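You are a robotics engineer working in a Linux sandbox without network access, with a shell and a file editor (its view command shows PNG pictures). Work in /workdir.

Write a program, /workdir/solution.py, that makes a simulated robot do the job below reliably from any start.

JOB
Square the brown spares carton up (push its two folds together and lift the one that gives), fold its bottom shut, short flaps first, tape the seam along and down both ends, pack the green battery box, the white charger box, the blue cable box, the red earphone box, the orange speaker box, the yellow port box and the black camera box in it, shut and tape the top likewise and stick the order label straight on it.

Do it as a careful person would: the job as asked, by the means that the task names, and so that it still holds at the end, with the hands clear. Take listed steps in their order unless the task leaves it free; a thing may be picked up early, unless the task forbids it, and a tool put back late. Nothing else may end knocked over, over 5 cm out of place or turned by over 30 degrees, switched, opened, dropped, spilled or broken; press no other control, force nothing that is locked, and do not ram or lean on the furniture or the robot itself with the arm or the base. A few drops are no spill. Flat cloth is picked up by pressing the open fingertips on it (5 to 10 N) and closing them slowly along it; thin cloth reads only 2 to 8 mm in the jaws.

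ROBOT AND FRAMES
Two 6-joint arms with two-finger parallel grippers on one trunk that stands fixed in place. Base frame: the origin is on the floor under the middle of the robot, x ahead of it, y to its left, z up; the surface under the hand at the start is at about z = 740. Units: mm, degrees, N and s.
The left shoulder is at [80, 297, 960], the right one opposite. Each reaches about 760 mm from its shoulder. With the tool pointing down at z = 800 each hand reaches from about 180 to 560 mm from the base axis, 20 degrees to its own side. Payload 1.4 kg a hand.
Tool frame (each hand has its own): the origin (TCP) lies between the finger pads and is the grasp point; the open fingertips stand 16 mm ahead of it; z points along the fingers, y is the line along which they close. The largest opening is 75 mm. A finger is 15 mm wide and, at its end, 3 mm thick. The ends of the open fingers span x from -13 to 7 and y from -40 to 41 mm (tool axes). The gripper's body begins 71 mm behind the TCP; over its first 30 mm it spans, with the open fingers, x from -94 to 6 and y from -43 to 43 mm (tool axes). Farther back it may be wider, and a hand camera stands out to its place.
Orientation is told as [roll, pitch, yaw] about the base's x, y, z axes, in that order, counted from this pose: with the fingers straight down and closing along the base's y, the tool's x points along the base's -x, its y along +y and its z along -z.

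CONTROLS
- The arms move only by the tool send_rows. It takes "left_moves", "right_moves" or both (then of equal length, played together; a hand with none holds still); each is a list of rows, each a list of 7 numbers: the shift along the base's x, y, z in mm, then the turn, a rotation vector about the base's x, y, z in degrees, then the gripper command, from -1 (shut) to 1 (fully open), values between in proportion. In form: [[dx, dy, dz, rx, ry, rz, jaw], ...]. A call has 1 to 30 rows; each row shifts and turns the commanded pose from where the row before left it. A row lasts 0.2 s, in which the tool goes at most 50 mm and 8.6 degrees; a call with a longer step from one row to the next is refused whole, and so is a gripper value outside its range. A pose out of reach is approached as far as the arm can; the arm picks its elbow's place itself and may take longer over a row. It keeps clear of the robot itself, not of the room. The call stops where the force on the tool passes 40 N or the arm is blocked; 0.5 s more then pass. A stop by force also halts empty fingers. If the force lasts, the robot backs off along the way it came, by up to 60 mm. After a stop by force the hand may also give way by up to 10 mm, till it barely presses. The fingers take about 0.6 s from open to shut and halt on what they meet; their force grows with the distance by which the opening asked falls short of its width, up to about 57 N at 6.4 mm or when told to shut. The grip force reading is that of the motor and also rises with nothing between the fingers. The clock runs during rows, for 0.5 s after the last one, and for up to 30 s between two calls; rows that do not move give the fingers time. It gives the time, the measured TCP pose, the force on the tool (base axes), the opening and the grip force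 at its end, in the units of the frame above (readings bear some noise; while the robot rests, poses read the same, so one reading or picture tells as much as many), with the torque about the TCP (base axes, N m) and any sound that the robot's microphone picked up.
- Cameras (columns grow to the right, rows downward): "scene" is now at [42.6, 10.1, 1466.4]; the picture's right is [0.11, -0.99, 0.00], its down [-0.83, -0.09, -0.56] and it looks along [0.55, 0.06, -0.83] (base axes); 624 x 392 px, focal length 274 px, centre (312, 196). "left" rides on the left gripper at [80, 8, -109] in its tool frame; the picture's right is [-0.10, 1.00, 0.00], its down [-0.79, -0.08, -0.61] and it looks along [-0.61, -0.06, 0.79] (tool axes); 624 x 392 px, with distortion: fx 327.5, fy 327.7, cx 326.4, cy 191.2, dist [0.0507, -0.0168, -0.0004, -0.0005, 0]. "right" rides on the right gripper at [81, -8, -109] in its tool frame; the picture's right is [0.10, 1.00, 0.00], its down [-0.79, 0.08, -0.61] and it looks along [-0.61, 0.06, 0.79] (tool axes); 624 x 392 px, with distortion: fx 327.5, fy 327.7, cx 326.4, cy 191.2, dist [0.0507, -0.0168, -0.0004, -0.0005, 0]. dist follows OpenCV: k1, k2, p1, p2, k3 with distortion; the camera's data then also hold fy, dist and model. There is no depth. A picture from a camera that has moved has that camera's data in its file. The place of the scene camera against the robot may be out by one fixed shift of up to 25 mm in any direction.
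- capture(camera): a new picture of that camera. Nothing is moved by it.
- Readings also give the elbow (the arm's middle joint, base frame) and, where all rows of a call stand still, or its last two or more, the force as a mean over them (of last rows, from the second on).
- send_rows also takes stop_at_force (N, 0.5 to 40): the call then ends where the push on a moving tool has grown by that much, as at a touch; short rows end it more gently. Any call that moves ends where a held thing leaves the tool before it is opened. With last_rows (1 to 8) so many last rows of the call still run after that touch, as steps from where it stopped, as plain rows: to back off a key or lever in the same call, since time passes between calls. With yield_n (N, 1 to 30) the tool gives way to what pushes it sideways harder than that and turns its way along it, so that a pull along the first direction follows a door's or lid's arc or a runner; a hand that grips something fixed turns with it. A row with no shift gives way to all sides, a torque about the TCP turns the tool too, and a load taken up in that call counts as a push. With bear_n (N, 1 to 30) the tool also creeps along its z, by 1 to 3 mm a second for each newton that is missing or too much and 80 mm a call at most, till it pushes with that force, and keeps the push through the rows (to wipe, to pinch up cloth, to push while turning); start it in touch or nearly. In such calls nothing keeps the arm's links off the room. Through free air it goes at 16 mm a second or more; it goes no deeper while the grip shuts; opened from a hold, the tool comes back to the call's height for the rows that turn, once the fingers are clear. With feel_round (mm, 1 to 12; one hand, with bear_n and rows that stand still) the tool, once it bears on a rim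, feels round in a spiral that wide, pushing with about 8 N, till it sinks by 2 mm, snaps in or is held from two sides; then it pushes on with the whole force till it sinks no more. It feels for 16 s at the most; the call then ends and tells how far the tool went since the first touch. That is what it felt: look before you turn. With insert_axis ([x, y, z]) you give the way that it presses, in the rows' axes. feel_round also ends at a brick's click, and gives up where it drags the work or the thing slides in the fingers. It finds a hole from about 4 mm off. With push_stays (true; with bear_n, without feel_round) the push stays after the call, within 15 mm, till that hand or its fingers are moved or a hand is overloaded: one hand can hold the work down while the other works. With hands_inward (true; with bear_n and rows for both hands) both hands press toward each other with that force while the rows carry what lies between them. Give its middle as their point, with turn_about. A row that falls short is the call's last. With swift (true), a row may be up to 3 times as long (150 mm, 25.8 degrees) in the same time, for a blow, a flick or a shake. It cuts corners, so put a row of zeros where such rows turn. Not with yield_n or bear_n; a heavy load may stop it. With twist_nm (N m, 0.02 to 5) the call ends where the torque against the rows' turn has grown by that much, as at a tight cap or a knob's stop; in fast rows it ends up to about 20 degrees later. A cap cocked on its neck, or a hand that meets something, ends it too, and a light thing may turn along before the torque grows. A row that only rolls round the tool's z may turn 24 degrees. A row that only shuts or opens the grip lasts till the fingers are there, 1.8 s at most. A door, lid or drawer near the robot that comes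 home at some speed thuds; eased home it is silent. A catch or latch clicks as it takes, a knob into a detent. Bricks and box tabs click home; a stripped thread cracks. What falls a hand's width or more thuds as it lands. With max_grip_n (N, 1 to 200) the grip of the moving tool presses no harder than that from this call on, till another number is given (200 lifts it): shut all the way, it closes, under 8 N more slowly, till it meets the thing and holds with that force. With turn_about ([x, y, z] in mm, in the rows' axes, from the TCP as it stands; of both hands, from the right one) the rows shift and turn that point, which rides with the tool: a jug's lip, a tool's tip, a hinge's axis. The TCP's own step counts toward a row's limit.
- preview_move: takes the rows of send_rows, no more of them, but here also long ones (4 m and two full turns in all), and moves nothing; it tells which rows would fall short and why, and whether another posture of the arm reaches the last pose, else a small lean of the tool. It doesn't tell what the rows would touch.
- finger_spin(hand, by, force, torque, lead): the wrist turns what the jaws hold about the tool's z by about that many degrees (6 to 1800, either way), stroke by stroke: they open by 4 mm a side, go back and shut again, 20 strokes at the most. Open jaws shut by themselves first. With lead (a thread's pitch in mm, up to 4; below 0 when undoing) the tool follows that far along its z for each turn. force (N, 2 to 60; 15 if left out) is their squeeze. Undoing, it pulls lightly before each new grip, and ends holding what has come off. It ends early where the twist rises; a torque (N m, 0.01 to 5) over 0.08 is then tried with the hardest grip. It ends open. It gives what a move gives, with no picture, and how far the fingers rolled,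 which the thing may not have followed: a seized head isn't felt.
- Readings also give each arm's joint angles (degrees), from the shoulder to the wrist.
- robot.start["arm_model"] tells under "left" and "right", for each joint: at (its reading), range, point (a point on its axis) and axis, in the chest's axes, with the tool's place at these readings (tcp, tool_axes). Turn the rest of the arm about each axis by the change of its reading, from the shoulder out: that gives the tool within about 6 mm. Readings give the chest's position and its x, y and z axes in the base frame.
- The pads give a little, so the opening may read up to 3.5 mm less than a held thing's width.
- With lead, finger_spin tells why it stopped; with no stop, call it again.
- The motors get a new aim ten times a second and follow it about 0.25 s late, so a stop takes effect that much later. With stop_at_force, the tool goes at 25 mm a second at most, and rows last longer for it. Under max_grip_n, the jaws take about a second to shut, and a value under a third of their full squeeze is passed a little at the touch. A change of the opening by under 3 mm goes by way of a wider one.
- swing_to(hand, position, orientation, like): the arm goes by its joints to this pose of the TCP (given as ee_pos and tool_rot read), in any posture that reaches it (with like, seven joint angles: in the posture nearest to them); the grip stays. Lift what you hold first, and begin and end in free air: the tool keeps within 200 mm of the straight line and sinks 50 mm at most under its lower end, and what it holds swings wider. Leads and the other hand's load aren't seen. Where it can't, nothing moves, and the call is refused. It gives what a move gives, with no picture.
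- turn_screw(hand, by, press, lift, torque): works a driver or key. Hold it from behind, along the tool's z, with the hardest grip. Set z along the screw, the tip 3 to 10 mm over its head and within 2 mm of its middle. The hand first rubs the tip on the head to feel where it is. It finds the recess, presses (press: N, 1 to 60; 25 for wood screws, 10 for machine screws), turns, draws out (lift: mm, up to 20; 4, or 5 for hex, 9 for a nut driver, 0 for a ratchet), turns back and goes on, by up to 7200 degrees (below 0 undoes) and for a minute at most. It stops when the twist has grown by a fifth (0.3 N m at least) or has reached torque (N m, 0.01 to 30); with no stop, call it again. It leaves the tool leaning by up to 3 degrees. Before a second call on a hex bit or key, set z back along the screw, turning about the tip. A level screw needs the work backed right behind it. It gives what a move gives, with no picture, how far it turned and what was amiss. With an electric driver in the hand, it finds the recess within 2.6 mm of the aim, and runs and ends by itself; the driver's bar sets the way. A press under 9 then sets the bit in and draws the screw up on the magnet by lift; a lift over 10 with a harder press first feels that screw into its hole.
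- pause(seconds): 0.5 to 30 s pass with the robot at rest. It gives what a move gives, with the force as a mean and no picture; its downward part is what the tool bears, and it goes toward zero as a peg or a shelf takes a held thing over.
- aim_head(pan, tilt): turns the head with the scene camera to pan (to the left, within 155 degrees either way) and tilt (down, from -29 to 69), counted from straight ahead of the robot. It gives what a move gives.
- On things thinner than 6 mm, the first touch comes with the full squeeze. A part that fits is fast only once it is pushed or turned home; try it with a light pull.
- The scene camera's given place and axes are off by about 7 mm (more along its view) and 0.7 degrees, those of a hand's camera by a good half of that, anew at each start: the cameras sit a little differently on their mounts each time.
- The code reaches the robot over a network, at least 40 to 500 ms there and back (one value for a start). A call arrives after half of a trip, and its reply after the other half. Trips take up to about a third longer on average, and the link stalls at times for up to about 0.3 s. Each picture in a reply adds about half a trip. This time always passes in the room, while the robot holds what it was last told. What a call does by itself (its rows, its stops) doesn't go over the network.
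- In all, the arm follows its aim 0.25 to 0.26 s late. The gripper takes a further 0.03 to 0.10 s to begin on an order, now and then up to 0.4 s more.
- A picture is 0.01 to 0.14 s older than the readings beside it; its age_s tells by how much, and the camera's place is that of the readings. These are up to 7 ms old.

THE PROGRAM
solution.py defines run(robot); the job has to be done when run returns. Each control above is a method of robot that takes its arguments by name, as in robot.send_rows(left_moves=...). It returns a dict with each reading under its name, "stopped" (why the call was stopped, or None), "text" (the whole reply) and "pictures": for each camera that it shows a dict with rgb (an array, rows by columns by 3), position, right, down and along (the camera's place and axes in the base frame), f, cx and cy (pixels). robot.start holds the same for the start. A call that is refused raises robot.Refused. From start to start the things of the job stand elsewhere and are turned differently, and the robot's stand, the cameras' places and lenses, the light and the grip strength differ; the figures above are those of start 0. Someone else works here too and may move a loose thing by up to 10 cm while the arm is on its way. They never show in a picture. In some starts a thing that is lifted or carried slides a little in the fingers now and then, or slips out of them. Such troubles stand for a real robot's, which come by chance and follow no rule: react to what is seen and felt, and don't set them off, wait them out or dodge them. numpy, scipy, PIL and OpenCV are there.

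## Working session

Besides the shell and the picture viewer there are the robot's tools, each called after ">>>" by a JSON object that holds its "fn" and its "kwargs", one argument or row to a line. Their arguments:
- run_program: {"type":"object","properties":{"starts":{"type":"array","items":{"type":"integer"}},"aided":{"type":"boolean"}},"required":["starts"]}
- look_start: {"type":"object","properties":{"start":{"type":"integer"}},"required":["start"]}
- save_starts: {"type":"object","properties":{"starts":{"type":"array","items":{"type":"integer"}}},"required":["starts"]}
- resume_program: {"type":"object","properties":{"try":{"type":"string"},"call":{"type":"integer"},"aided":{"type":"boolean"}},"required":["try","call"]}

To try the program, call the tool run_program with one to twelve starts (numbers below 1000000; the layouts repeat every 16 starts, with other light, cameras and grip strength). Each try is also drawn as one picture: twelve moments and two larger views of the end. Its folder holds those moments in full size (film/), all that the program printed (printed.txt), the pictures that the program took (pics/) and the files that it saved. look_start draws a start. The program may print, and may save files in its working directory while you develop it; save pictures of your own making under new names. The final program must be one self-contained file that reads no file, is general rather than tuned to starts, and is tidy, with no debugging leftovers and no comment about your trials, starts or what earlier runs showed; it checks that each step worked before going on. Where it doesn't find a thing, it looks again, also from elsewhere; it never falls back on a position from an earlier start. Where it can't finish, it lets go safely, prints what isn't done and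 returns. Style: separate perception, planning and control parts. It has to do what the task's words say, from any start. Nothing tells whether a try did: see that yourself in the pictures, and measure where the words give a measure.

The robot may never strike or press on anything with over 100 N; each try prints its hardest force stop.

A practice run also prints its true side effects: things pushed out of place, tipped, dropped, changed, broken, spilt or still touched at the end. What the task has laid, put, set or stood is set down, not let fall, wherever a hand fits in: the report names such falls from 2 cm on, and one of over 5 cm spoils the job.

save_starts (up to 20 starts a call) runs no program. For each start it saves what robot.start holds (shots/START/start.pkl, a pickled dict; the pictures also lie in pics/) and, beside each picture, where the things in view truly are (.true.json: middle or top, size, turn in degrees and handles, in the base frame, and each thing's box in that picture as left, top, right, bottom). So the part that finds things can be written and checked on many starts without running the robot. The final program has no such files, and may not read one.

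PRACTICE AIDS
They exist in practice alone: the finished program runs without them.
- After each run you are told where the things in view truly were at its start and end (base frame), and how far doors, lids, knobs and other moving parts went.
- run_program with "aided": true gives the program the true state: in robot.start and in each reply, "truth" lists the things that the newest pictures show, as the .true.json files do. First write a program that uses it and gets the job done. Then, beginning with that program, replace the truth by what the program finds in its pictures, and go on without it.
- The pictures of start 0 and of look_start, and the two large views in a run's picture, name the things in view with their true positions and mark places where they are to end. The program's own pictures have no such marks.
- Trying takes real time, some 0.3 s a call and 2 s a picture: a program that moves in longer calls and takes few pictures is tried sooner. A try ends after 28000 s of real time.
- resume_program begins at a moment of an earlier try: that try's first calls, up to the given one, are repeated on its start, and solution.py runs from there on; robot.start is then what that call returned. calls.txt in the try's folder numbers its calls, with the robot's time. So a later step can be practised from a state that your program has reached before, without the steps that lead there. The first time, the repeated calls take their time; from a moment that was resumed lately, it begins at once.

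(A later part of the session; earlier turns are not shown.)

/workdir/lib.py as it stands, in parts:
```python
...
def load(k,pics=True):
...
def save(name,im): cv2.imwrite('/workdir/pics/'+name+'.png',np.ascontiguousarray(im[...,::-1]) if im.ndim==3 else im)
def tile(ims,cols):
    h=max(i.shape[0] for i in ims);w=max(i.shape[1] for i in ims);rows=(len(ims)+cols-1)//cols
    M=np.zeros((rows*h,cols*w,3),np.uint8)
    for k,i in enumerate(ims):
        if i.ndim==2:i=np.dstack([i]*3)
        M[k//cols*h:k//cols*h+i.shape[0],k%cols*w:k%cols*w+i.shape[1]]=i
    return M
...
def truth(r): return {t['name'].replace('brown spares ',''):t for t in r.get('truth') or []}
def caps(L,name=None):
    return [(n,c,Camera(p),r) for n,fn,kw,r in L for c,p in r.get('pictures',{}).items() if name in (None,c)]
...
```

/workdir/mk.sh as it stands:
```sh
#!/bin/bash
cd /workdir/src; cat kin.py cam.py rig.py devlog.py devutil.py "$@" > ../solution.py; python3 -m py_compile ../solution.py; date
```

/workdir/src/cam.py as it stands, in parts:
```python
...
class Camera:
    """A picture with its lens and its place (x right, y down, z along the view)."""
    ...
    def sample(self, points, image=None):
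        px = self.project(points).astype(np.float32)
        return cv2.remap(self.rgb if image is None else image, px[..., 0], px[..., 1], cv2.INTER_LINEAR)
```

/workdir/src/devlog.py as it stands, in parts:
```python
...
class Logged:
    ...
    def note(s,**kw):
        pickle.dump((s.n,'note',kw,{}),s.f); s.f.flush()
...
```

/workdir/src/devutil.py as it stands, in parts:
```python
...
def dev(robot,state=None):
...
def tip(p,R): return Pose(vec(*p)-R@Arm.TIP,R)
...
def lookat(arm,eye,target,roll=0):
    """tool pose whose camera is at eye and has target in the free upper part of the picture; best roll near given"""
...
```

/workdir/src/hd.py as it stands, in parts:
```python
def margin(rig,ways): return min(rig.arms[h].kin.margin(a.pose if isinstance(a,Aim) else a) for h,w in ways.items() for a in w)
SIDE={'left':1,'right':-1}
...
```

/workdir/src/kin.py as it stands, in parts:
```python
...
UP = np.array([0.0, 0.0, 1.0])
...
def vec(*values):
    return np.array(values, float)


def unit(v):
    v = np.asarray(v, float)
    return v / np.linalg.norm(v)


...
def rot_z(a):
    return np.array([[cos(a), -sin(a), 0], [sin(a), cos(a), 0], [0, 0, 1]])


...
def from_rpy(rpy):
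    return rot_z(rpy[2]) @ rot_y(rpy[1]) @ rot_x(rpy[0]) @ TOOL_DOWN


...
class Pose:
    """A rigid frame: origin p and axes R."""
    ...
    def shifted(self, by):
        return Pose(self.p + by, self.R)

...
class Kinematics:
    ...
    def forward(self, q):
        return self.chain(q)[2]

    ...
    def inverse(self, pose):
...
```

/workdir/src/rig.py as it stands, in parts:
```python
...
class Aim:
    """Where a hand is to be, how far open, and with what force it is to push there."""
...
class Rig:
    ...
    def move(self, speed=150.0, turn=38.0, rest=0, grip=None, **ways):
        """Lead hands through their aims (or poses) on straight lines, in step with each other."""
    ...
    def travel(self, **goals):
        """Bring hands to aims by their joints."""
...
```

```bash
cd /workdir; cat > src/e16.py <<'E'
VIEWS=((-35,10,0,340,60),(-50,30,50,360,0),(-10,-20,55,300,80),(10,50,90,300,80),(0,20,-10,330,60),(25,40,-110,300,80),(10,-20,-110,300,80))
def run(robot):
    robot,rig=dev(robot)
    PK={h:Aim(Pose([270,330*s,1030],from_rpy([0,-25,0])),75) for h,s in SIDE.items()}
    rig.travel(**PK); robot.capture(camera='scene'); T=robot.truth
    c=T['carton']; mid=vec(*c['centre'])+rot_z(c['yaw'])@vec(85,0,0); C=Pose([*c['centre'][:2],740],rot_z(c['yaw']+90))
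    for h,s in SIDE.items():
        arm=rig.arms[h]
        for r,p,y,d,o in VIEWS:
            R=from_rpy([s*r,p,s*y]); P=Pose(mid+[0,s*o,0]-R@unit([-0.42,0,0.9])*d-R@vec(80,0,-109),R)
            if arm.kin.margin(P)<2: print('skip',h,r,p,y); continue
            a,b=arm.wanted,arm.kin.inverse(P); low=min(arm.kin.forward(a+(b-a)*t).p[2] for t in np.linspace(0,1,9))
            if low<830: rig.travel(**{h:arm.kin.forward((a+b)/2).shifted(UP*(850-low))})
            rig.travel(**{h:P}); robot.note(k='cal'); robot.capture(camera=h)
        rig.travel(**{h:PK[h]})
        if h=='right':
            g=vec(*[t for n,t in T.items() if 'gun' in n][0]['centre'])
            rig.travel(right=lookat(arm,g+[-40,30,330],g+[10,0,0],90)); robot.note(k='gun'); robot.capture(camera=h)
            l=vec(*T['order label']['centre']); rig.travel(right=lookat(arm,l+[-200,20,220],l)); robot.note(k='label'); robot.capture(camera=h)
        else:
            for n in ('white','black','green'):
                b=vec(*[t for m,t in T.items() if m.startswith(n)][0]['centre']); e=b+[-30,0,290]; e[0]=min(e[0],500)
                rig.travel(left=lookat(arm,e,b)); robot.note(k=n); robot.capture(camera=h)
        R=C.R@from_rpy([-s*17,-10,0]); y=132 if s>0 else -302
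        rig.travel(**{h:Aim(tip(C([0,y,70]),R),0)}); rig.move(**{h:tip(C([0,y,20]),R)},speed=80); rig.move(**{h:Aim(tip(C([0,y,-14]),R),0,-UP*3)},speed=20,rest=2); robot.note(k='touch'); robot.capture(camera=h)
        rig.move(**{h:tip(C([0,y,100]),R)}); rig.travel(**{h:Aim(PK[h].pose,38)}); robot.note(k='half'); robot.capture(camera=h)
    robot.capture(camera='scene')
E
bash mk.sh hd.py e16.py
```

```text
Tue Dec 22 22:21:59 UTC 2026
```

>>> {"fn": "run_program", "kwargs": {
  "starts": [16,17,18,19,20,21,22,23],
  "aided": true
}}

```text
start 16: the program ran to its end; ended at 132 s after 55 calls; force stops 0; side effects: none; picture: runs/034_start16/film.png
truly, at the start (base frame, mm): brown spares carton middle [473.0, 75.0, 742.0], turned -93.0 degrees; green battery box middle [448.0, 280.0, 749.0], turned 18.0 degrees; brown spares carton inside top [428.0, 78.0, 828.0], turned -93.0 degrees; white charger box middle [670.0, 267.0, 757.0], turned -80.0 degrees; blue cable box middle [664.0, 361.0, 752.0], turned 154.0 degrees; red earphone box middle [353.0, 334.0, 754.0], turned -74.0 degrees; orange speaker box middle [561.0, 253.0, 753.0], turned -110.0 degrees; yellow port box middle [396.0, -295.0, 750.0], turned -60.0 degrees; black camera box middle [667.0, 99.0, 751.0], turned -27.0 degrees; brown spares carton left bottom flap middle [385.0, 115.0, 749.0], turned to 0.0 degrees (shut 90.0, open 0.0); brown spares carton front bottom flap middle [379.0, 80.0, 742.0], turned to 0.0 degrees (shut 90.0, open 0.0); brown spares carton left wall middle [475.0, 111.0, 749.0], turned to 2.0 degrees (shut 90.0, open 0.0); brown spares carton back bottom flap middle [370.0, -89.0, 752.0], turned to 0.0 degrees (shut 90.0, open 0.0); brown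 spares carton left top flap middle [564.0, 106.0, 749.0], turned to 0.0 degrees (shut 90.0, open 0.0); brown spares carton back wall middle [464.0, -94.0, 752.0], turned to 178.0 degrees (shut 90.0, open 0.0); brown spares carton front top flap middle [566.0, 71.0, 742.0], turned to 0.0 degrees (shut 90.0, open 0.0)
truly, at the end (base frame, mm): brown spares carton middle [473.0, 75.0, 742.0], turned -93.0 degrees; green battery box middle [448.0, 280.0, 749.0], turned 18.0 degrees; brown spares carton inside top [428.0, 78.0, 828.0], turned -93.0 degrees; white charger box middle [670.0, 267.0, 757.0], turned -80.0 degrees; blue cable box middle [664.0, 361.0, 752.0], turned 154.0 degrees; red earphone box middle [353.0, 334.0, 754.0], turned -74.0 degrees; orange speaker box middle [561.0, 253.0, 753.0], turned -110.0 degrees; yellow port box middle [396.0, -295.0, 750.0], turned -60.0 degrees; black camera box middle [667.0, 99.0, 751.0], turned -27.0 degrees; order label middle [728.0, -385.0, 815.0], turned -133.0 degrees; red tape gun middle [499.0, -358.0, 769.0], turned 5.0 degrees; brown spares carton right bottom flap middle [373.0, -125.0, 745.0], turned to -0.0 degrees (shut 90.0, open 0.0); brown spares carton left bottom flap middle [385.0, 115.0, 749.0], turned to 0.0 degrees (shut 90.0, open 0.0); brown spares carton back bottom flap middle [370.0, -89.0, 752.0], turned to 0.0 degrees (shut 90.0, open 0.0); brown spares carton front bottom flap middle [379.0, 80.0, 742.0], turned to 0.0 degrees (shut 90.0, open 0.0); brown spares carton right wall middle [462.0, -129.0, 745.0], turned to 2.0 degrees (shut 90.0, open 0.0)
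truly, parts that move: brown spares carton left bottom flap turns from 90 (shut) to 0 (open) degrees: 0 at the start, 0 to 0 on the way, 0 at the end; brown spares carton front bottom flap turns from 90 (shut) to 0 (open) degrees: 0 at the start, 0 to 0 on the way, 0 at the end; brown spares carton left wall turns from 90 (shut) to 0 (open) degrees: 2 at the start, 2 to 2 on the way, 2 at the end; brown spares carton back bottom flap turns from 90 (shut) to 0 (open) degrees: 0 at the start, 0 to 0 on the way, 0 at the end; brown spares carton left top flap turns from 90 (shut) to 0 (open) degrees: 0 at the start, 0 to 0 on the way, 0 at the end; brown spares carton back wall turns from 90 (shut) to 0 (open) degrees: 178 at the start, 178 to 178 on the way, 178 at the end; brown spares carton front top flap turns from 90 (shut) to 0 (open) degrees: 0 at the start, 0 to 0 on the way, 0 at the end; brown spares carton back top flap turns from 90 (shut) to 0 (open) degrees: 0 at the start, 0 to 0 on the way, 0 at the end
skip left 0 20 -10
skip right 0 20 -10

start 17: the program ran to its end; ended at 105 s after 51 calls; force stops 0; side effects: none; picture: runs/034_start17/film.png
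truly, at the start (base frame, mm): brown spares carton middle [481.0, -13.0, 742.0], turned -78.0 degrees; green battery box middle [421.0, 178.0, 749.0], turned -148.0 degrees; brown spares carton inside top [437.0, -22.0, 828.0], turned -78.0 degrees; white charger box middle [668.0, 93.0, 757.0], turned -106.0 degrees; blue cable box middle [521.0, 216.0, 752.0], turned -36.0 degrees; red earphone box middle [330.0, 151.0, 754.0], turned 172.0 degrees; orange speaker box middle [680.0, 304.0, 753.0], turned 73.0 degrees; yellow port box middle [378.0, -378.0, 750.0], turned -55.0 degrees; black camera box middle [624.0, 223.0, 751.0], turned -133.0 degrees; order label middle [728.0, -431.0, 815.0], turned -120.0 degrees; brown spares carton front bottom flap middle [389.0, -33.0, 742.0], turned to 0.0 degrees (shut 90.0, open 0.0); brown spares carton left bottom flap middle [385.0, 3.0, 749.0], turned to 0.0 degrees (shut 90.0, open 0.0); brown spares carton back bottom flap middle [425.0, -199.0, 752.0], turned to 0.0 degrees (shut 90.0, open 0.0); brown spares carton left wall middle [473.0, 22.0, 749.0], turned to 2.0 degrees (shut 90.0, open 0.0); brown spares carton back wall middle [517.0, -179.0, 752.0], turned to 178.0 degrees (shut 90.0, open 0.0); open hand-over box middle [610.0, 500.0, 782.0], turned 0.0 degrees
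truly, at the end (base frame, mm): brown spares carton middle [481.0, -12.0, 742.0], turned -78.0 degrees; green battery box middle [421.0, 178.0, 749.0], turned -148.0 degrees; brown spares carton inside top [437.0, -22.0, 828.0], turned -78.0 degrees; white charger box middle [668.0, 93.0, 757.0], turned -106.0 degrees; blue cable box middle [521.0, 216.0, 752.0], turned -36.0 degrees; red earphone box middle [330.0, 151.0, 754.0], turned 172.0 degrees; orange speaker box middle [680.0, 304.0, 753.0], turned 73.0 degrees; yellow port box middle [378.0, -378.0, 750.0], turned -55.0 degrees; black camera box middle [624.0, 223.0, 751.0], turned -133.0 degrees; order label middle [728.0, -431.0, 815.0], turned -120.0 degrees; brown spares carton right bottom flap middle [436.0, -232.0, 745.0], turned to -0.0 degrees (shut 90.0, open 0.0); brown spares carton back bottom flap middle [425.0, -198.0, 752.0], turned to 0.0 degrees (shut 90.0, open 0.0); red tape gun middle [498.0, -408.0, 769.0], turned 4.0 degrees; brown spares carton back wall middle [517.0, -178.0, 752.0], turned to 178.0 degrees (shut 90.0, open 0.0); brown spares carton front bottom flap middle [389.0, -32.0, 742.0], turned to 0.0 degrees (shut 90.0, open 0.0); brown spares carton left bottom flap middle [385.0, 3.0, 749.0], turned to 0.0 degrees (shut 90.0, open 0.0)
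truly, parts that move: brown spares carton front bottom flap turns from 90 (shut) to 0 (open) degrees: 0 at the start, 0 to 0 on the way, 0 at the end; brown spares carton left bottom flap turns from 90 (shut) to 0 (open) degrees: 0 at the start, 0 to 0 on the way, 0 at the end; brown spares carton back bottom flap turns from 90 (shut) to 0 (open) degrees: 0 at the start, 0 to 0 on the way, 0 at the end; brown spares carton left wall turns from 90 (shut) to 0 (open) degrees: 2 at the start, 2 to 2 on the way, 2 at the end; brown spares carton back wall turns from 90 (shut) to 0 (open) degrees: 178 at the start, 178 to 178 on the way, 178 at the end; brown spares carton left top flap turns from 90 (shut) to 0 (open) degrees: 0 at the start, 0 to 0 on the way, 0 at the end; brown spares carton front top flap turns from 90 (shut) to 0 (open) degrees: 0 at the start, 0 to 0 on the way, 0 at the end; brown spares carton back top flap turns from 90 (shut) to 0 (open) degrees: 0 at the start, 0 to 0 on the way, 0 at the end
skip left 0 20 -10
skip right -35 10 0
skip right 10 50 90
skip right 0 20 -10

start 18: the program ran to its end; ended at 119 s after 56 calls; force stops 0; side effects: none; picture: runs/034_start18/film.png
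truly, at the start (base frame, mm): brown spares carton middle [448.0, 99.0, 742.0], turned -99.0 degrees; green battery box middle [677.0, -11.0, 749.0], turned 13.0 degrees; brown spares carton inside top [404.0, 106.0, 828.0], turned -99.0 degrees; white charger box middle [407.0, 331.0, 757.0], turned -91.0 degrees; blue cable box middle [658.0, 340.0, 752.0], turned 179.0 degrees; red earphone box middle [370.0, 406.0, 754.0], turned 90.0 degrees; orange speaker box middle [528.0, 292.0, 753.0], turned 143.0 degrees; yellow port box middle [375.0, -242.0, 750.0], turned -109.0 degrees; black camera box middle [571.0, 376.0, 751.0], turned -139.0 degrees; order label middle [737.0, -326.0, 815.0], turned -131.0 degrees; brown spares carton back bottom flap middle [329.0, -55.0, 752.0], turned to 0.0 degrees (shut 90.0, open 0.0); brown spares carton front bottom flap middle [355.0, 113.0, 742.0], turned to 0.0 degrees (shut 90.0, open 0.0); brown spares carton back wall middle [422.0, -69.0, 752.0], turned to 178.0 degrees (shut 90.0, open 0.0); brown spares carton left bottom flap middle [364.0, 148.0, 749.0], turned to 0.0 degrees (shut 90.0, open 0.0); brown spares carton left wall middle [453.0, 134.0, 749.0], turned to 2.0 degrees (shut 90.0, open 0.0); brown spares carton back top flap middle [515.0, -83.0, 752.0], turned to 0.0 degrees (shut 90.0, open 0.0)
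truly, at the end (base frame, mm): brown spares carton middle [448.0, 99.0, 742.0], turned -99.0 degrees; green battery box middle [677.0, -11.0, 749.0], turned 13.0 degrees; brown spares carton inside top [404.0, 106.0, 828.0], turned -99.0 degrees; white charger box middle [407.0, 331.0, 757.0], turned -91.0 degrees; blue cable box middle [658.0, 340.0, 752.0], turned 179.0 degrees; red earphone box middle [370.0, 406.0, 754.0], turned 90.0 degrees; orange speaker box middle [528.0, 292.0, 753.0], turned 143.0 degrees; yellow port box middle [375.0, -242.0, 750.0], turned -109.0 degrees; black camera box middle [571.0, 376.0, 751.0], turned -139.0 degrees; order label middle [737.0, -326.0, 815.0], turned -131.0 degrees; brown spares carton left bottom flap middle [364.0, 148.0, 749.0], turned to 0.0 degrees (shut 90.0, open 0.0); red tape gun middle [499.0, -308.0, 769.0], turned 5.0 degrees; brown spares carton front bottom flap middle [355.0, 113.0, 742.0], turned to 0.0 degrees (shut 90.0, open 0.0); brown spares carton left wall middle [453.0, 134.0, 749.0], turned to 2.0 degrees (shut 90.0, open 0.0); brown spares carton right wall middle [417.0, -104.0, 745.0], turned to 2.0 degrees (shut 90.0, open 0.0); brown spares carton back bottom flap middle [329.0, -55.0, 752.0], turned to 0.0 degrees (shut 90.0, open 0.0)
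truly, parts that move: brown spares carton back bottom flap turns from 90 (shut) to 0 (open) degrees: 0 at the start, 0 to 0 on the way, 0 at the end; brown spares carton front bottom flap turns from 90 (shut) to 0 (open) degrees: 0 at the start, 0 to 0 on the way, 0 at the end; brown spares carton back wall turns from 90 (shut) to 0 (open) degrees: 178 at the start, 178 to 178 on the way, 178 at the end; brown spares carton left bottom flap turns from 90 (shut) to 0 (open) degrees: 0 at the start, 0 to 0 on the way, 0 at the end; brown spares carton left wall turns from 90 (shut) to 0 (open) degrees: 2 at the start, 2 to 2 on the way, 2 at the end; brown spares carton back top flap turns from 90 (shut) to 0 (open) degrees: 0 at the start, 0 to 0 on the way, 0 at the end; brown spares carton left top flap turns from 90 (shut) to 0 (open) degrees: 0 at the start, 0 to 0 on the way, 0 at the end; brown spares carton front top flap turns from 90 (shut) to 0 (open) degrees: 0 at the start, 0 to 0 on the way, 0 at the end
skip left 0 20 -10
skip right 0 20 -10

start 19: the program ran to its end; ended at 102 s after 45 calls; force stops 0; side effects: none; picture: runs/034_start19/film.png
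truly, at the start (base frame, mm): brown spares carton middle [438.0, -83.0, 742.0], turned -75.0 degrees; green battery box middle [665.0, 106.0, 749.0], turned -22.0 degrees; brown spares carton inside top [395.0, -95.0, 828.0], turned -75.0 degrees; white charger box middle [424.0, 133.0, 757.0], turned -151.0 degrees; blue cable box middle [422.0, 255.0, 752.0], turned 6.0 degrees; red earphone box middle [501.0, 237.0, 754.0], turned 18.0 degrees; orange speaker box middle [559.0, 123.0, 753.0], turned 28.0 degrees; yellow port box middle [307.0, -421.0, 750.0], turned -62.0 degrees; black camera box middle [314.0, 229.0, 751.0], turned 8.0 degrees; order label middle [682.0, -482.0, 815.0], turned -143.0 degrees; brown spares carton left bottom flap middle [342.0, -72.0, 749.0], turned to 0.0 degrees (shut 90.0, open 0.0); brown spares carton left wall middle [429.0, -49.0, 749.0], turned to 2.0 degrees (shut 90.0, open 0.0); brown spares carton front bottom flap middle [347.0, -107.0, 742.0], turned to 0.0 degrees (shut 90.0, open 0.0); brown spares carton back bottom flap middle [391.0, -272.0, 752.0], turned to 0.0 degrees (shut 90.0, open 0.0); brown spares carton left top flap middle [516.0, -26.0, 749.0], turned to 0.0 degrees (shut 90.0, open 0.0); brown spares carton back wall middle [482.0, -247.0, 752.0], turned to 178.0 degrees (shut 90.0, open 0.0)
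truly, at the end (base frame, mm): brown spares carton middle [438.0, -83.0, 742.0], turned -75.0 degrees; green battery box middle [665.0, 106.0, 749.0], turned -22.0 degrees; brown spares carton inside top [395.0, -95.0, 828.0], turned -75.0 degrees; white charger box middle [424.0, 133.0, 757.0], turned -151.0 degrees; blue cable box middle [422.0, 255.0, 752.0], turned 6.0 degrees; red earphone box middle [501.0, 237.0, 754.0], turned 18.0 degrees; orange speaker box middle [559.0, 123.0, 753.0], turned 28.0 degrees; yellow port box middle [307.0, -421.0, 750.0], turned -62.0 degrees; black camera box middle [314.0, 229.0, 751.0], turned 8.0 degrees; order label middle [682.0, -482.0, 815.0], turned -143.0 degrees; brown spares carton back bottom flap middle [391.0, -272.0, 752.0], turned to 0.0 degrees (shut 90.0, open 0.0); red tape gun middle [447.0, -463.0, 769.0], turned 3.0 degrees; brown spares carton back wall middle [482.0, -247.0, 752.0], turned to 178.0 degrees (shut 90.0, open 0.0); brown spares carton front bottom flap middle [347.0, -107.0, 742.0], turned to 0.0 degrees (shut 90.0, open 0.0); brown spares carton left bottom flap middle [342.0, -72.0, 749.0], turned to 0.0 degrees (shut 90.0, open 0.0); open hand-over box middle [560.0, 450.0, 782.0], turned 0.0 degrees
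truly, parts that move: brown spares carton left bottom flap turns from 90 (shut) to 0 (open) degrees: 0 at the start, 0 to 0 on the way, 0 at the end; brown spares carton left wall turns from 90 (shut) to 0 (open) degrees: 2 at the start, 2 to 2 on the way, 2 at the end; brown spares carton front bottom flap turns from 90 (shut) to 0 (open) degrees: 0 at the start, 0 to 0 on the way, 0 at the end; brown spares carton back bottom flap turns from 90 (shut) to 0 (open) degrees: 0 at the start, 0 to 0 on the way, 0 at the end; brown spares carton left top flap turns from 90 (shut) to 0 (open) degrees: 0 at the start, 0 to 0 on the way, 0 at the end; brown spares carton back wall turns from 90 (shut) to 0 (open) degrees: 178 at the start, 178 to 178 on the way, 178 at the end; brown spares carton front top flap turns from 90 (shut) to 0 (open) degrees: 0 at the start, 0 to 0 on the way, 0 at the end; brown spares carton back top flap turns from 90 (shut) to 0 (open) degrees: 0 at the start, 0 to 0 on the way, 0 at the end
skip left -10 -20 55
skip left 0 20 -10
skip left 25 40 -110
skip right -35 10 0
skip right 10 50 90
skip right 0 20 -10
skip right 10 -20 -110

start 20: the program ran to its end; ended at 108 s after 55 calls; force stops 0; side effects: none; picture: runs/034_start20/film.png
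truly, at the start (base frame, mm): brown spares carton middle [420.0, -19.0, 742.0], turned -111.0 degrees; green battery box middle [414.0, 179.0, 749.0], turned -13.0 degrees; brown spares carton inside top [378.0, -3.0, 828.0], turned -111.0 degrees; white charger box middle [275.0, 161.0, 757.0], turned 94.0 degrees; blue cable box middle [539.0, 227.0, 752.0], turned 122.0 degrees; red earphone box middle [274.0, 308.0, 754.0], turned -176.0 degrees; orange speaker box middle [556.0, 314.0, 753.0], turned 78.0 degrees; yellow port box middle [325.0, -331.0, 750.0], turned -60.0 degrees; black camera box middle [428.0, 282.0, 751.0], turned 16.0 degrees; brown spares carton back bottom flap middle [272.0, -145.0, 752.0], turned to 0.0 degrees (shut 90.0, open 0.0); brown spares carton left bottom flap middle [348.0, 46.0, 749.0], turned to 0.0 degrees (shut 90.0, open 0.0); brown spares carton back wall middle [360.0, -178.0, 752.0], turned to 178.0 degrees (shut 90.0, open 0.0); brown spares carton front bottom flap middle [332.0, 14.0, 742.0], turned to 0.0 degrees (shut 90.0, open 0.0); brown spares carton left wall middle [432.0, 14.0, 749.0], turned to 2.0 degrees (shut 90.0, open 0.0); brown spares carton back top flap middle [448.0, -211.0, 752.0], turned to 0.0 degrees (shut 90.0, open 0.0); brown spares carton left top flap middle [516.0, -18.0, 749.0], turned to 0.0 degrees (shut 90.0, open 0.0)
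truly, at the end (base frame, mm): brown spares carton middle [420.0, -19.0, 742.0], turned -111.0 degrees; green battery box middle [414.0, 179.0, 749.0], turned -13.0 degrees; brown spares carton inside top [378.0, -3.0, 828.0], turned -111.0 degrees; white charger box middle [275.0, 161.0, 757.0], turned 94.0 degrees; blue cable box middle [539.0, 227.0, 752.0], turned 122.0 degrees; red earphone box middle [274.0, 308.0, 754.0], turned -176.0 degrees; orange speaker box middle [556.0, 314.0, 753.0], turned 78.0 degrees; yellow port box middle [325.0, -332.0, 750.0], turned -61.0 degrees; black camera box middle [428.0, 282.0, 751.0], turned 16.0 degrees; order label middle [635.0, -394.0, 815.0], turned -132.0 degrees; red tape gun middle [399.0, -408.0, 769.0], turned 5.0 degrees; brown spares carton back wall middle [360.0, -178.0, 752.0], turned to 178.0 degrees (shut 90.0, open 0.0); brown spares carton back bottom flap middle [272.0, -145.0, 752.0], turned to 0.0 degrees (shut 90.0, open 0.0); brown spares carton right top flap middle [432.0, -242.0, 745.0], turned to -0.0 degrees (shut 90.0, open 0.0); brown spares carton back top flap middle [448.0, -211.0, 752.0], turned to 0.0 degrees (shut 90.0, open 0.0); open hand-over box middle [510.0, 500.0, 782.0], turned 0.0 degrees
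truly, parts that move: brown spares carton back bottom flap turns from 90 (shut) to 0 (open) degrees: 0 at the start, 0 to 0 on the way, 0 at the end; brown spares carton left bottom flap turns from 90 (shut) to 0 (open) degrees: 0 at the start, 0 to 0 on the way, 0 at the end; brown spares carton back wall turns from 90 (shut) to 0 (open) degrees: 178 at the start, 178 to 178 on the way, 178 at the end; brown spares carton front bottom flap turns from 90 (shut) to 0 (open) degrees: 0 at the start, 0 to 0 on the way, 0 at the end; brown spares carton left wall turns from 90 (shut) to 0 (open) degrees: 2 at the start, 2 to 2 on the way, 2 at the end; brown spares carton back top flap turns from 90 (shut) to 0 (open) degrees: 0 at the start, 0 to 0 on the way, 0 at the end; brown spares carton left top flap turns from 90 (shut) to 0 (open) degrees: 0 at the start, 0 to 0 on the way, 0 at the end; brown spares carton front top flap turns from 90 (shut) to 0 (open) degrees: 0 at the start, 0 to 0 on the way, 0 at the end
skip left 0 20 -10
skip right 0 20 -10

start 21: the program ran to its end; ended at 107 s after 55 calls; force stops 0; side effects: none; picture: runs/034_start21/film.png
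truly, at the start (base frame, mm): brown spares carton middle [387.0, 41.0, 742.0], turned -94.0 degrees; green battery box middle [399.0, 232.0, 749.0], turned -110.0 degrees; brown spares carton inside top [343.0, 44.0, 828.0], turned -94.0 degrees; white charger box middle [295.0, 263.0, 757.0], turned -118.0 degrees; blue cable box middle [578.0, 71.0, 752.0], turned -40.0 degrees; red earphone box middle [258.0, 353.0, 754.0], turned -9.0 degrees; orange speaker box middle [505.0, 296.0, 753.0], turned 159.0 degrees; yellow port box middle [297.0, -343.0, 750.0], turned -65.0 degrees; black camera box middle [492.0, 211.0, 751.0], turned 162.0 degrees; order label middle [642.0, -343.0, 815.0], turned -136.0 degrees; brown spares carton back bottom flap middle [281.0, -122.0, 752.0], turned to 0.0 degrees (shut 90.0, open 0.0); brown spares carton back wall middle [374.0, -129.0, 752.0], turned to 178.0 degrees (shut 90.0, open 0.0); brown spares carton front bottom flap middle [294.0, 48.0, 742.0], turned to 0.0 degrees (shut 90.0, open 0.0); brown spares carton left bottom flap middle [300.0, 83.0, 749.0], turned to 0.0 degrees (shut 90.0, open 0.0); brown spares carton left wall middle [390.0, 76.0, 749.0], turned to 2.0 degrees (shut 90.0, open 0.0); brown spares carton left top flap middle [480.0, 69.0, 749.0], turned to 0.0 degrees (shut 90.0, open 0.0)
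truly, at the end (base frame, mm): brown spares carton middle [387.0, 41.0, 742.0], turned -94.0 degrees; green battery box middle [399.0, 232.0, 749.0], turned -110.0 degrees; brown spares carton inside top [343.0, 44.0, 828.0], turned -94.0 degrees; white charger box middle [295.0, 263.0, 757.0], turned -118.0 degrees; blue cable box middle [578.0, 71.0, 752.0], turned -40.0 degrees; red earphone box middle [258.0, 353.0, 754.0], turned -9.0 degrees; orange speaker box middle [505.0, 296.0, 753.0], turned 159.0 degrees; yellow port box middle [297.0, -343.0, 750.0], turned -65.0 degrees; black camera box middle [492.0, 211.0, 751.0], turned 162.0 degrees; order label middle [642.0, -343.0, 815.0], turned -136.0 degrees; red tape gun middle [399.0, -358.0, 769.0], turned 5.0 degrees; brown spares carton right wall middle [371.0, -164.0, 745.0], turned to 2.0 degrees (shut 90.0, open 0.0); brown spares carton back bottom flap middle [281.0, -122.0, 752.0], turned to 0.0 degrees (shut 90.0, open 0.0); brown spares carton back wall middle [374.0, -129.0, 752.0], turned to 178.0 degrees (shut 90.0, open 0.0); brown spares carton right top flap middle [461.0, -171.0, 745.0], turned to -0.0 degrees (shut 90.0, open 0.0); brown spares carton left bottom flap middle [300.0, 83.0, 749.0], turned to 0.0 degrees (shut 90.0, open 0.0)
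truly, parts that move: brown spares carton back bottom flap turns from 90 (shut) to 0 (open) degrees: 0 at the start, 0 to 0 on the way, 0 at the end; brown spares carton back wall turns from 90 (shut) to 0 (open) degrees: 178 at the start, 178 to 178 on the way, 178 at the end; brown spares carton front bottom flap turns from 90 (shut) to 0 (open) degrees: 0 at the start, 0 to 0 on the way, 0 at the end; brown spares carton left bottom flap turns from 90 (shut) to 0 (open) degrees: 0 at the start, 0 to 0 on the way, 0 at the end; brown spares carton left wall turns from 90 (shut) to 0 (open) degrees: 2 at the start, 2 to 2 on the way, 2 at the end; brown spares carton left top flap turns from 90 (shut) to 0 (open) degrees: 0 at the start, 0 to 0 on the way, 0 at the end; brown spares carton back top flap turns from 90 (shut) to 0 (open) degrees: 0 at the start, 0 to 0 on the way, 0 at the end; brown spares carton front top flap turns from 90 (shut) to 0 (open) degrees: 0 at the start, 0 to 0 on the way, 0 at the end
skip left 0 20 -10
skip right 0 20 -10

start 22: the program ran to its end; ended at 111 s after 55 calls; force stops 0; side effects: none; picture: runs/034_start22/film.png
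truly, at the start (base frame, mm): brown spares carton middle [395.0, 74.0, 742.0], turned -92.0 degrees; green battery box middle [420.0, 323.0, 749.0], turned 61.0 degrees; brown spares carton inside top [351.0, 76.0, 828.0], turned -92.0 degrees; white charger box middle [292.0, 290.0, 757.0], turned -71.0 degrees; blue cable box middle [575.0, 249.0, 752.0], turned 171.0 degrees; red earphone box middle [258.0, 402.0, 754.0], turned -28.0 degrees; orange speaker box middle [539.0, 353.0, 753.0], turned -30.0 degrees; yellow port box middle [265.0, -277.0, 750.0], turned -89.0 degrees; black camera box middle [398.0, 413.0, 751.0], turned 1.0 degrees; order label middle [645.0, -331.0, 815.0], turned -124.0 degrees; brown spares carton back bottom flap middle [295.0, -92.0, 752.0], turned to 0.0 degrees (shut 90.0, open 0.0); brown spares carton back wall middle [388.0, -96.0, 752.0], turned to 178.0 degrees (shut 90.0, open 0.0); brown spares carton front bottom flap middle [301.0, 78.0, 742.0], turned to 0.0 degrees (shut 90.0, open 0.0); brown spares carton left bottom flap middle [307.0, 113.0, 749.0], turned to 0.0 degrees (shut 90.0, open 0.0); brown spares carton left wall middle [397.0, 109.0, 749.0], turned to 2.0 degrees (shut 90.0, open 0.0); brown spares carton back top flap middle [482.0, -99.0, 752.0], turned to 0.0 degrees (shut 90.0, open 0.0)
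truly, at the end (base frame, mm): brown spares carton middle [395.0, 78.0, 742.0], turned -92.0 degrees; green battery box middle [420.0, 323.0, 749.0], turned 61.0 degrees; brown spares carton inside top [350.0, 80.0, 828.0], turned -92.0 degrees; white charger box middle [292.0, 290.0, 757.0], turned -71.0 degrees; blue cable box middle [575.0, 249.0, 752.0], turned 171.0 degrees; red earphone box middle [258.0, 402.0, 754.0], turned -28.0 degrees; orange speaker box middle [539.0, 353.0, 753.0], turned -30.0 degrees; yellow port box middle [265.0, -277.0, 750.0], turned -89.0 degrees; black camera box middle [398.0, 413.0, 751.0], turned 1.0 degrees; order label middle [645.0, -331.0, 815.0], turned -124.0 degrees; red tape gun middle [399.0, -312.0, 769.0], turned 2.0 degrees; brown spares carton left bottom flap middle [306.0, 117.0, 749.0], turned to 0.0 degrees (shut 90.0, open 0.0); brown spares carton back bottom flap middle [295.0, -88.0, 752.0], turned to 0.0 degrees (shut 90.0, open 0.0); brown spares carton right wall middle [387.0, -127.0, 745.0], turned to 2.0 degrees (shut 90.0, open 0.0); brown spares carton left wall middle [396.0, 113.0, 749.0], turned to 2.0 degrees (shut 90.0, open 0.0); brown spares carton front bottom flap middle [301.0, 82.0, 742.0], turned to 0.0 degrees (shut 90.0, open 0.0)
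truly, parts that move: brown spares carton back bottom flap turns from 90 (shut) to 0 (open) degrees: 0 at the start, 0 to 0 on the way, 0 at the end; brown spares carton back wall turns from 90 (shut) to 0 (open) degrees: 178 at the start, 178 to 178 on the way, 178 at the end; brown spares carton front bottom flap turns from 90 (shut) to 0 (open) degrees: 0 at the start, 0 to 0 on the way, 0 at the end; brown spares carton left bottom flap turns from 90 (shut) to 0 (open) degrees: 0 at the start, 0 to 0 on the way, 0 at the end; brown spares carton left wall turns from 90 (shut) to 0 (open) degrees: 2 at the start, 2 to 2 on the way, 2 at the end; brown spares carton back top flap turns from 90 (shut) to 0 (open) degrees: 0 at the start, 0 to 0 on the way, 0 at the end; brown spares carton left top flap turns from 90 (shut) to 0 (open) degrees: 0 at the start, 0 to 0 on the way, 0 at the end; brown spares carton front top flap turns from 90 (shut) to 0 (open) degrees: 0 at the start, 0 to 0 on the way, 0 at the end
skip left 0 20 -10
skip right 0 20 -10

start 23: the program crashed; ended at 37 s after 16 calls; force stops 0; side effects: none; picture: runs/034_start23/film.png
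truly, at the start (base frame, mm): brown spares carton middle [523.0, -87.0, 742.0], turned -100.0 degrees; green battery box middle [547.0, 227.0, 749.0], turned 51.0 degrees; brown spares carton inside top [479.0, -79.0, 828.0], turned -100.0 degrees; white charger box middle [379.0, 130.0, 757.0], turned 167.0 degrees; blue cable box middle [722.0, -102.0, 752.0], turned 53.0 degrees; red earphone box middle [421.0, 231.0, 754.0], turned -140.0 degrees; orange speaker box middle [678.0, 191.0, 753.0], turned 149.0 degrees; yellow port box middle [480.0, -414.0, 750.0], turned -116.0 degrees; black camera box middle [743.0, 35.0, 751.0], turned 151.0 degrees; order label middle [779.0, -458.0, 815.0], turned -147.0 degrees; brown spares carton back bottom flap middle [400.0, -237.0, 752.0], turned to 0.0 degrees (shut 90.0, open 0.0); brown spares carton front bottom flap middle [431.0, -70.0, 742.0], turned to 0.0 degrees (shut 90.0, open 0.0); brown spares carton left bottom flap middle [441.0, -36.0, 749.0], turned to 0.0 degrees (shut 90.0, open 0.0); brown spares carton back wall middle [492.0, -254.0, 752.0], turned to 178.0 degrees (shut 90.0, open 0.0); brown spares carton left wall middle [529.0, -52.0, 749.0], turned to 2.0 degrees (shut 90.0, open 0.0); brown spares carton back top flap middle [585.0, -271.0, 752.0], turned to 0.0 degrees (shut 90.0, open 0.0)
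truly, at the end (base frame, mm): green battery box middle [547.0, 227.0, 749.0], turned 51.0 degrees; brown spares carton inside top [479.0, -79.0, 828.0], turned -100.0 degrees; white charger box middle [379.0, 130.0, 757.0], turned 167.0 degrees; blue cable box middle [722.0, -102.0, 752.0], turned 53.0 degrees; red earphone box middle [421.0, 231.0, 754.0], turned -140.0 degrees; orange speaker box middle [678.0, 191.0, 753.0], turned 149.0 degrees; yellow port box middle [480.0, -414.0, 750.0], turned -116.0 degrees; black camera box middle [743.0, 35.0, 751.0], turned 151.0 degrees; order label middle [779.0, -458.0, 815.0], turned -147.0 degrees; open hand-over box middle [660.0, 450.0, 782.0], turned 0.0 degrees; brown spares carton right bottom flap middle [398.0, -272.0, 745.0], turned to -0.0 degrees (shut 90.0, open 0.0); brown spares carton back bottom flap middle [400.0, -237.0, 752.0], turned to 0.0 degrees (shut 90.0, open 0.0); brown spares carton left bottom flap middle [441.0, -36.0, 749.0], turned to 0.0 degrees (shut 90.0, open 0.0); brown spares carton left wall middle [529.0, -52.0, 749.0], turned to 2.0 degrees (shut 90.0, open 0.0); brown spares carton back wall middle [492.0, -254.0, 752.0], turned to 178.0 degrees (shut 90.0, open 0.0); brown spares carton left top flap middle [618.0, -68.0, 749.0], turned to 0.0 degrees (shut 90.0, open 0.0)
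truly, parts that move: brown spares carton back bottom flap turns from 90 (shut) to 0 (open) degrees: 0 at the start, 0 to 0 on the way, 0 at the end; brown spares carton front bottom flap turns from 90 (shut) to 0 (open) degrees: 0 at the start, 0 to 0 on the way, 0 at the end; brown spares carton left bottom flap turns from 90 (shut) to 0 (open) degrees: 0 at the start, 0 to 0 on the way, 0 at the end; brown spares carton back wall turns from 90 (shut) to 0 (open) degrees: 178 at the start, 178 to 178 on the way, 178 at the end; brown spares carton left wall turns from 90 (shut) to 0 (open) degrees: 2 at the start, 2 to 2 on the way, 2 at the end; brown spares carton back top flap turns from 90 (shut) to 0 (open) degrees: 0 at the start, 0 to 0 on the way, 0 at the end; brown spares carton left top flap turns from 90 (shut) to 0 (open) degrees: 0 at the start, 0 to 0 on the way, 0 at the end; brown spares carton front top flap turns from 90 (shut) to 0 (open) degrees: 0 at the start, 0 to 0 on the way, 0 at the end
skip left -35 10 0
skip left -10 -20 55
skip left 0 20 -10
skip left 25 40 -110
Traceback (most recent call last):
  File "solution.py", line 510, in run
    rig.travel(**{h:Aim(tip(C([0,y,70]),R),0)}); rig.move(**{h:tip(C([0,y,20]),R)},speed=80); rig.move(**{h:Aim(tip(C([0,y,-14]),R),0,-UP*3)},speed=20,rest=2); robot.note(k='touch'); robot.capture(camera=h)
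    ~~~~~~~~~~^^^^^^^^^^^^^^^^^^^^^^^^^^^^^^^^^
  File "solution.py", line 332, in travel
    raise Failed("a pose is out of reach")
<run_path>.Failed: a pose is out of reach
```

```bash
cd /workdir
cat > b2.py <<'E'
from lib import *
np.set_printoptions(precision=2)
def feat(c): c=np.log(np.asarray(c,float)+3); return np.stack([c[...,0]-c[...,1],c[...,2]-c[...,1],c.mean(-1)],-1)
ims=[]
for s in range(16,24):
    L=load(f'34_{s}'); n,c,cam,r=[c for c in caps(L,'scene') if c[0]>0][0]; T=truth(r)
    c=T['carton']; C=Pose([*c['centre'][:2],750],rot_z(c['yaw']+90))
    g=np.stack(np.meshgrid(np.linspace(-1,1,15),np.linspace(-1,1,15),[0]),-1)[:,:,0]
    tab=feat(cam.sample(C(g*[100,8,0]+[0,145,-10]))).reshape(-1,3); t0=np.median(tab,0)
    car=feat(cam.sample(C(g*[120,180,0]+[0,-85,0]))).reshape(-1,3)-t0
    G=Pose(T['red tape gun']['centre'],rot_z(T['red tape gun']['yaw']))
    m=lambda P:np.median(feat(cam.sample(P)).reshape(-1,3),0)-t0
    print(s,'tab',t0,'car',np.median(car,0),car.std(0),'hdl',m(G(g*[50,5,0]+[-90,-18,10])),'roll',m(G(g*[4,8,0]+[75,5,25])))
    if s<19: print('   ',' '.join(n[:3]+str(m(Pose(t['centre'],rot_z(t['yaw']))(g*vec(*t['size'])*.4+[0,0,t['size'][2]/2]))) for n,t in T.items() if n.endswith('box') and 'open' not in n))
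    if s in(16,18,19,23): ims.append(cv2.resize(cam.rgb[30:300,90:540],None,fx=1.7,fy=1.7,interpolation=cv2.INTER_CUBIC))
save('o',tile(ims,2))
E
timeout 100 python3 b2.py
```

```text
16 tab [ 0.04 -0.12  4.92] car [ 0.16 -0.18 -0.27] [0.01 0.01 0.1 ] hdl [ 0.89 -0.06 -0.98] roll [ 0.5  -0.52 -0.77]
    gre[-0.4  -0.15 -0.18] whi[-0.01  0.11  0.32] blu[-0.24  0.43 -0.22] red[ 0.38  0.07 -0.09] ora[ 0.22 -0.12  0.03] yel[ 0.08 -0.91 -0.29] bla[ 0.01 -0.02 -0.74]
17 tab [ 0.06 -0.15  4.72] car [ 0.16 -0.18 -0.25] [0.01 0.02 0.12] hdl [ 0.89 -0.14 -1.16] roll [ 0.35 -0.58 -0.76]
    gre[-0.23 -0.02  0.02] whi[-0.    0.1   0.06] blu[-0.36  0.57 -0.27] red[0.17 0.07 0.06] ora[ 0.1  -0.05 -0.09] yel[ 0.09 -0.87 -0.44] bla[ 0.01 -0.01 -0.1 ]
18 tab [-0.03 -0.12  4.96] car [ 0.15 -0.17 -0.39] [0.03 0.04 0.21] hdl [ 0.89 -0.06 -0.98] roll [ 1.04  0.   -0.86]
    gre[-0.5  -0.22 -0.88] whi[-0.02  0.11 -0.14] blu[-0.44  0.64 -0.94] red[ 0.7   0.03 -0.94] ora[ 0.47 -0.57 -0.41] yel[ 0.03 -0.3  -0.22] bla[-0.02  0.01 -0.94]
19 tab [ 0.03 -0.12  4.7 ] car [ 0.14 -0.14  0.09] [0.01 0.02 0.12] hdl [ 0.12  0.05 -0.14] roll [ 0.28 -0.32 -0.33]
20 tab [ 0.01 -0.17  4.77] car [ 0.17 -0.16 -0.34] [0.02 0.03 0.19] hdl [ 1.01 -0.08 -1.21] roll [ 0.98 -0.01 -1.09]
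21 tab [ 0.01 -0.13  5.06] car [ 0.16 -0.19 -0.3 ] [0.03 0.04 0.16] hdl [ 0.56 -0.04 -0.98] roll [ 0.28 -0.28 -1.  ]
22 tab [ 0.07 -0.13  5.1 ] car [ 0.16 -0.19 -0.37] [0.02 0.03 0.17] hdl [ 0.04 -0.06 -0.63] roll [ 0.37 -0.6  -0.61]
23 tab [ 0.04 -0.15  4.41] car [ 0.16 -0.15  0.02] [0.01 0.02 0.13] hdl [ 0.59  0.1  -0.5 ] roll [ 0.54 -0.29 -0.63]
```

View /workdir/pics/o.png

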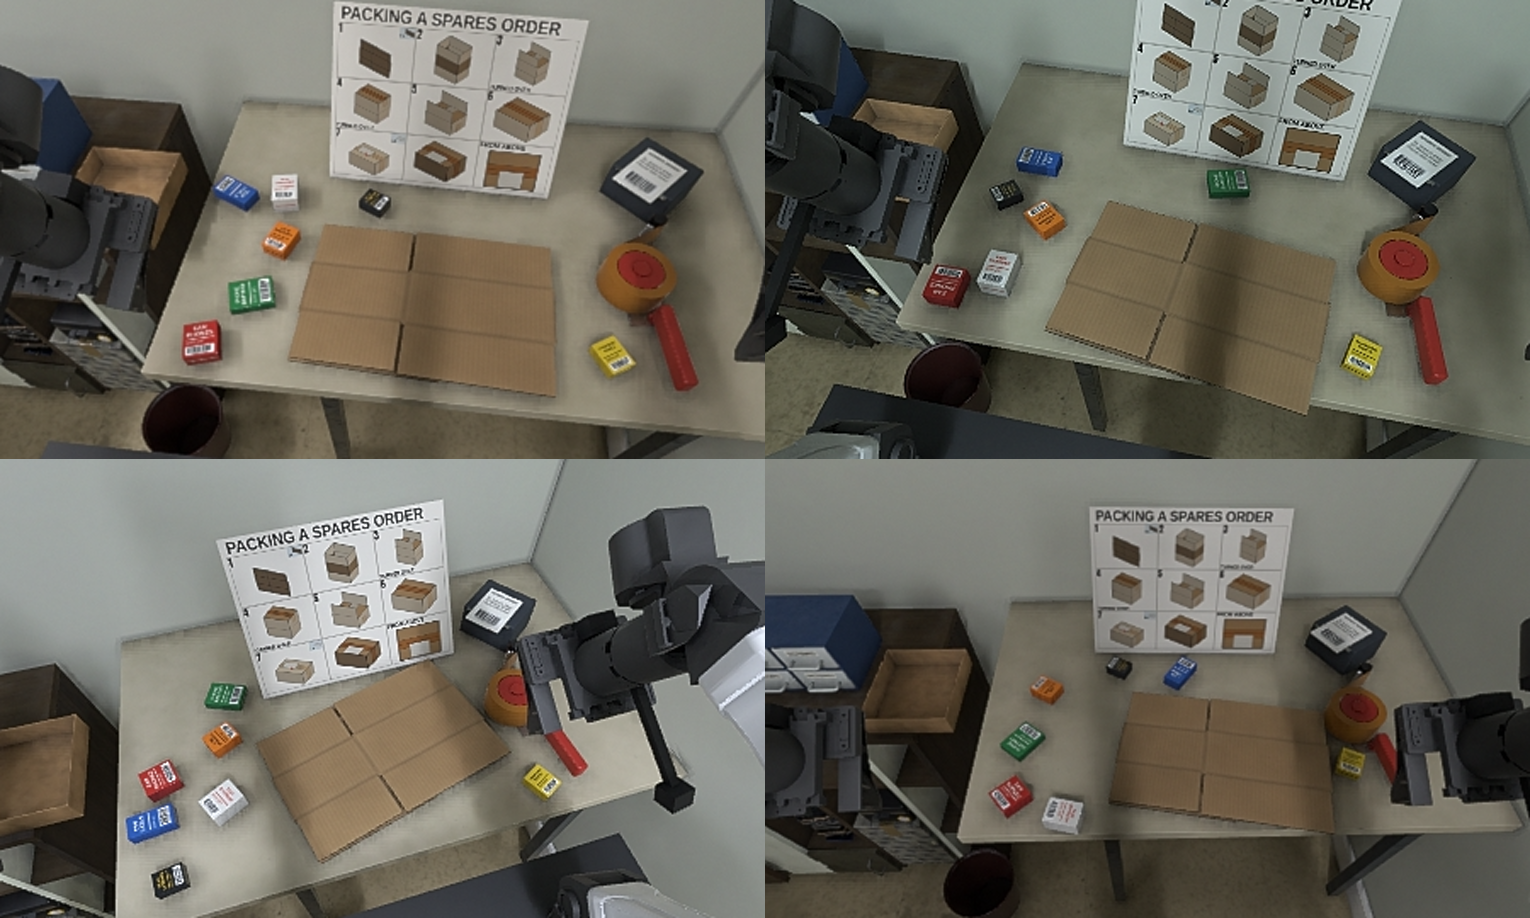

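```bash
cd /workdir; cat >> lib.py <<'E'
def tagged(run):
    """(tag, camera name, Camera, reply) of a survey run"""
    out=[];tag=None
    for n,fn,kw,r in load(run):
        if fn=='note': tag=kw.get('k')
        elif fn=='capture':
            for c,p in r['pictures'].items(): out.append((tag,c,Camera(p),r)); tag=None
    return out
E
cat > b3.py <<'E'
from lib import *
V=tagged('34_22'); print([(t,c[0]) for t,c,_,_ in V]); print({k:v for k,v in V[1][2].picture.items() if k!='rgb'})
a=np.mean([v[2].rgb for v in V if v[1]=='left' and v[0] in('cal','white','black','green')],0).astype(np.uint8)
b=[v[2].rgb for v in V if v[1]=='left' and v[0] in('touch','half')]
g=lambda i:(255*(i/255.)**.6).astype(np.uint8)
save('o',np.vstack([cv2.resize(g(a)[110:],None,fx=2,fy=2,interpolation=cv2.INTER_CUBIC),g(np.hstack(b))]))
E
timeout 100 python3 b3.py
```

```text
[(None, 's'), ('cal', 'l'), ('cal', 'l'), ('cal', 'l'), ('cal', 'l'), ('cal', 'l'), ('cal', 'l'), ('white', 'l'), ('black', 'l'), ('green', 'l'), ('touch', 'l'), ('half', 'l'), ('cal', 'r'), ('cal', 'r'), ('cal', 'r'), ('cal', 'r'), ('cal', 'r'), ('cal', 'r'), ('gun', 'r'), ('label', 'r'), ('touch', 'r'), ('half', 'r'), (None, 's')]
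{'position': array([ 293.4,  231.3, 1012.1]), 'right': array([-0. ,  0.8, -0.6]), 'down': array([0.9, 0.3, 0.4]), 'along': array([ 0.5, -0.5, -0.7]), 'f': 327.5, 'cx': 326.4, 'cy': 191.2, 'fy': 327.7, 'dist': array([ 0.1, -0. , -0. , -0. ,  0. ]), 'model': 'radial', 'age_s': 0.047}
```

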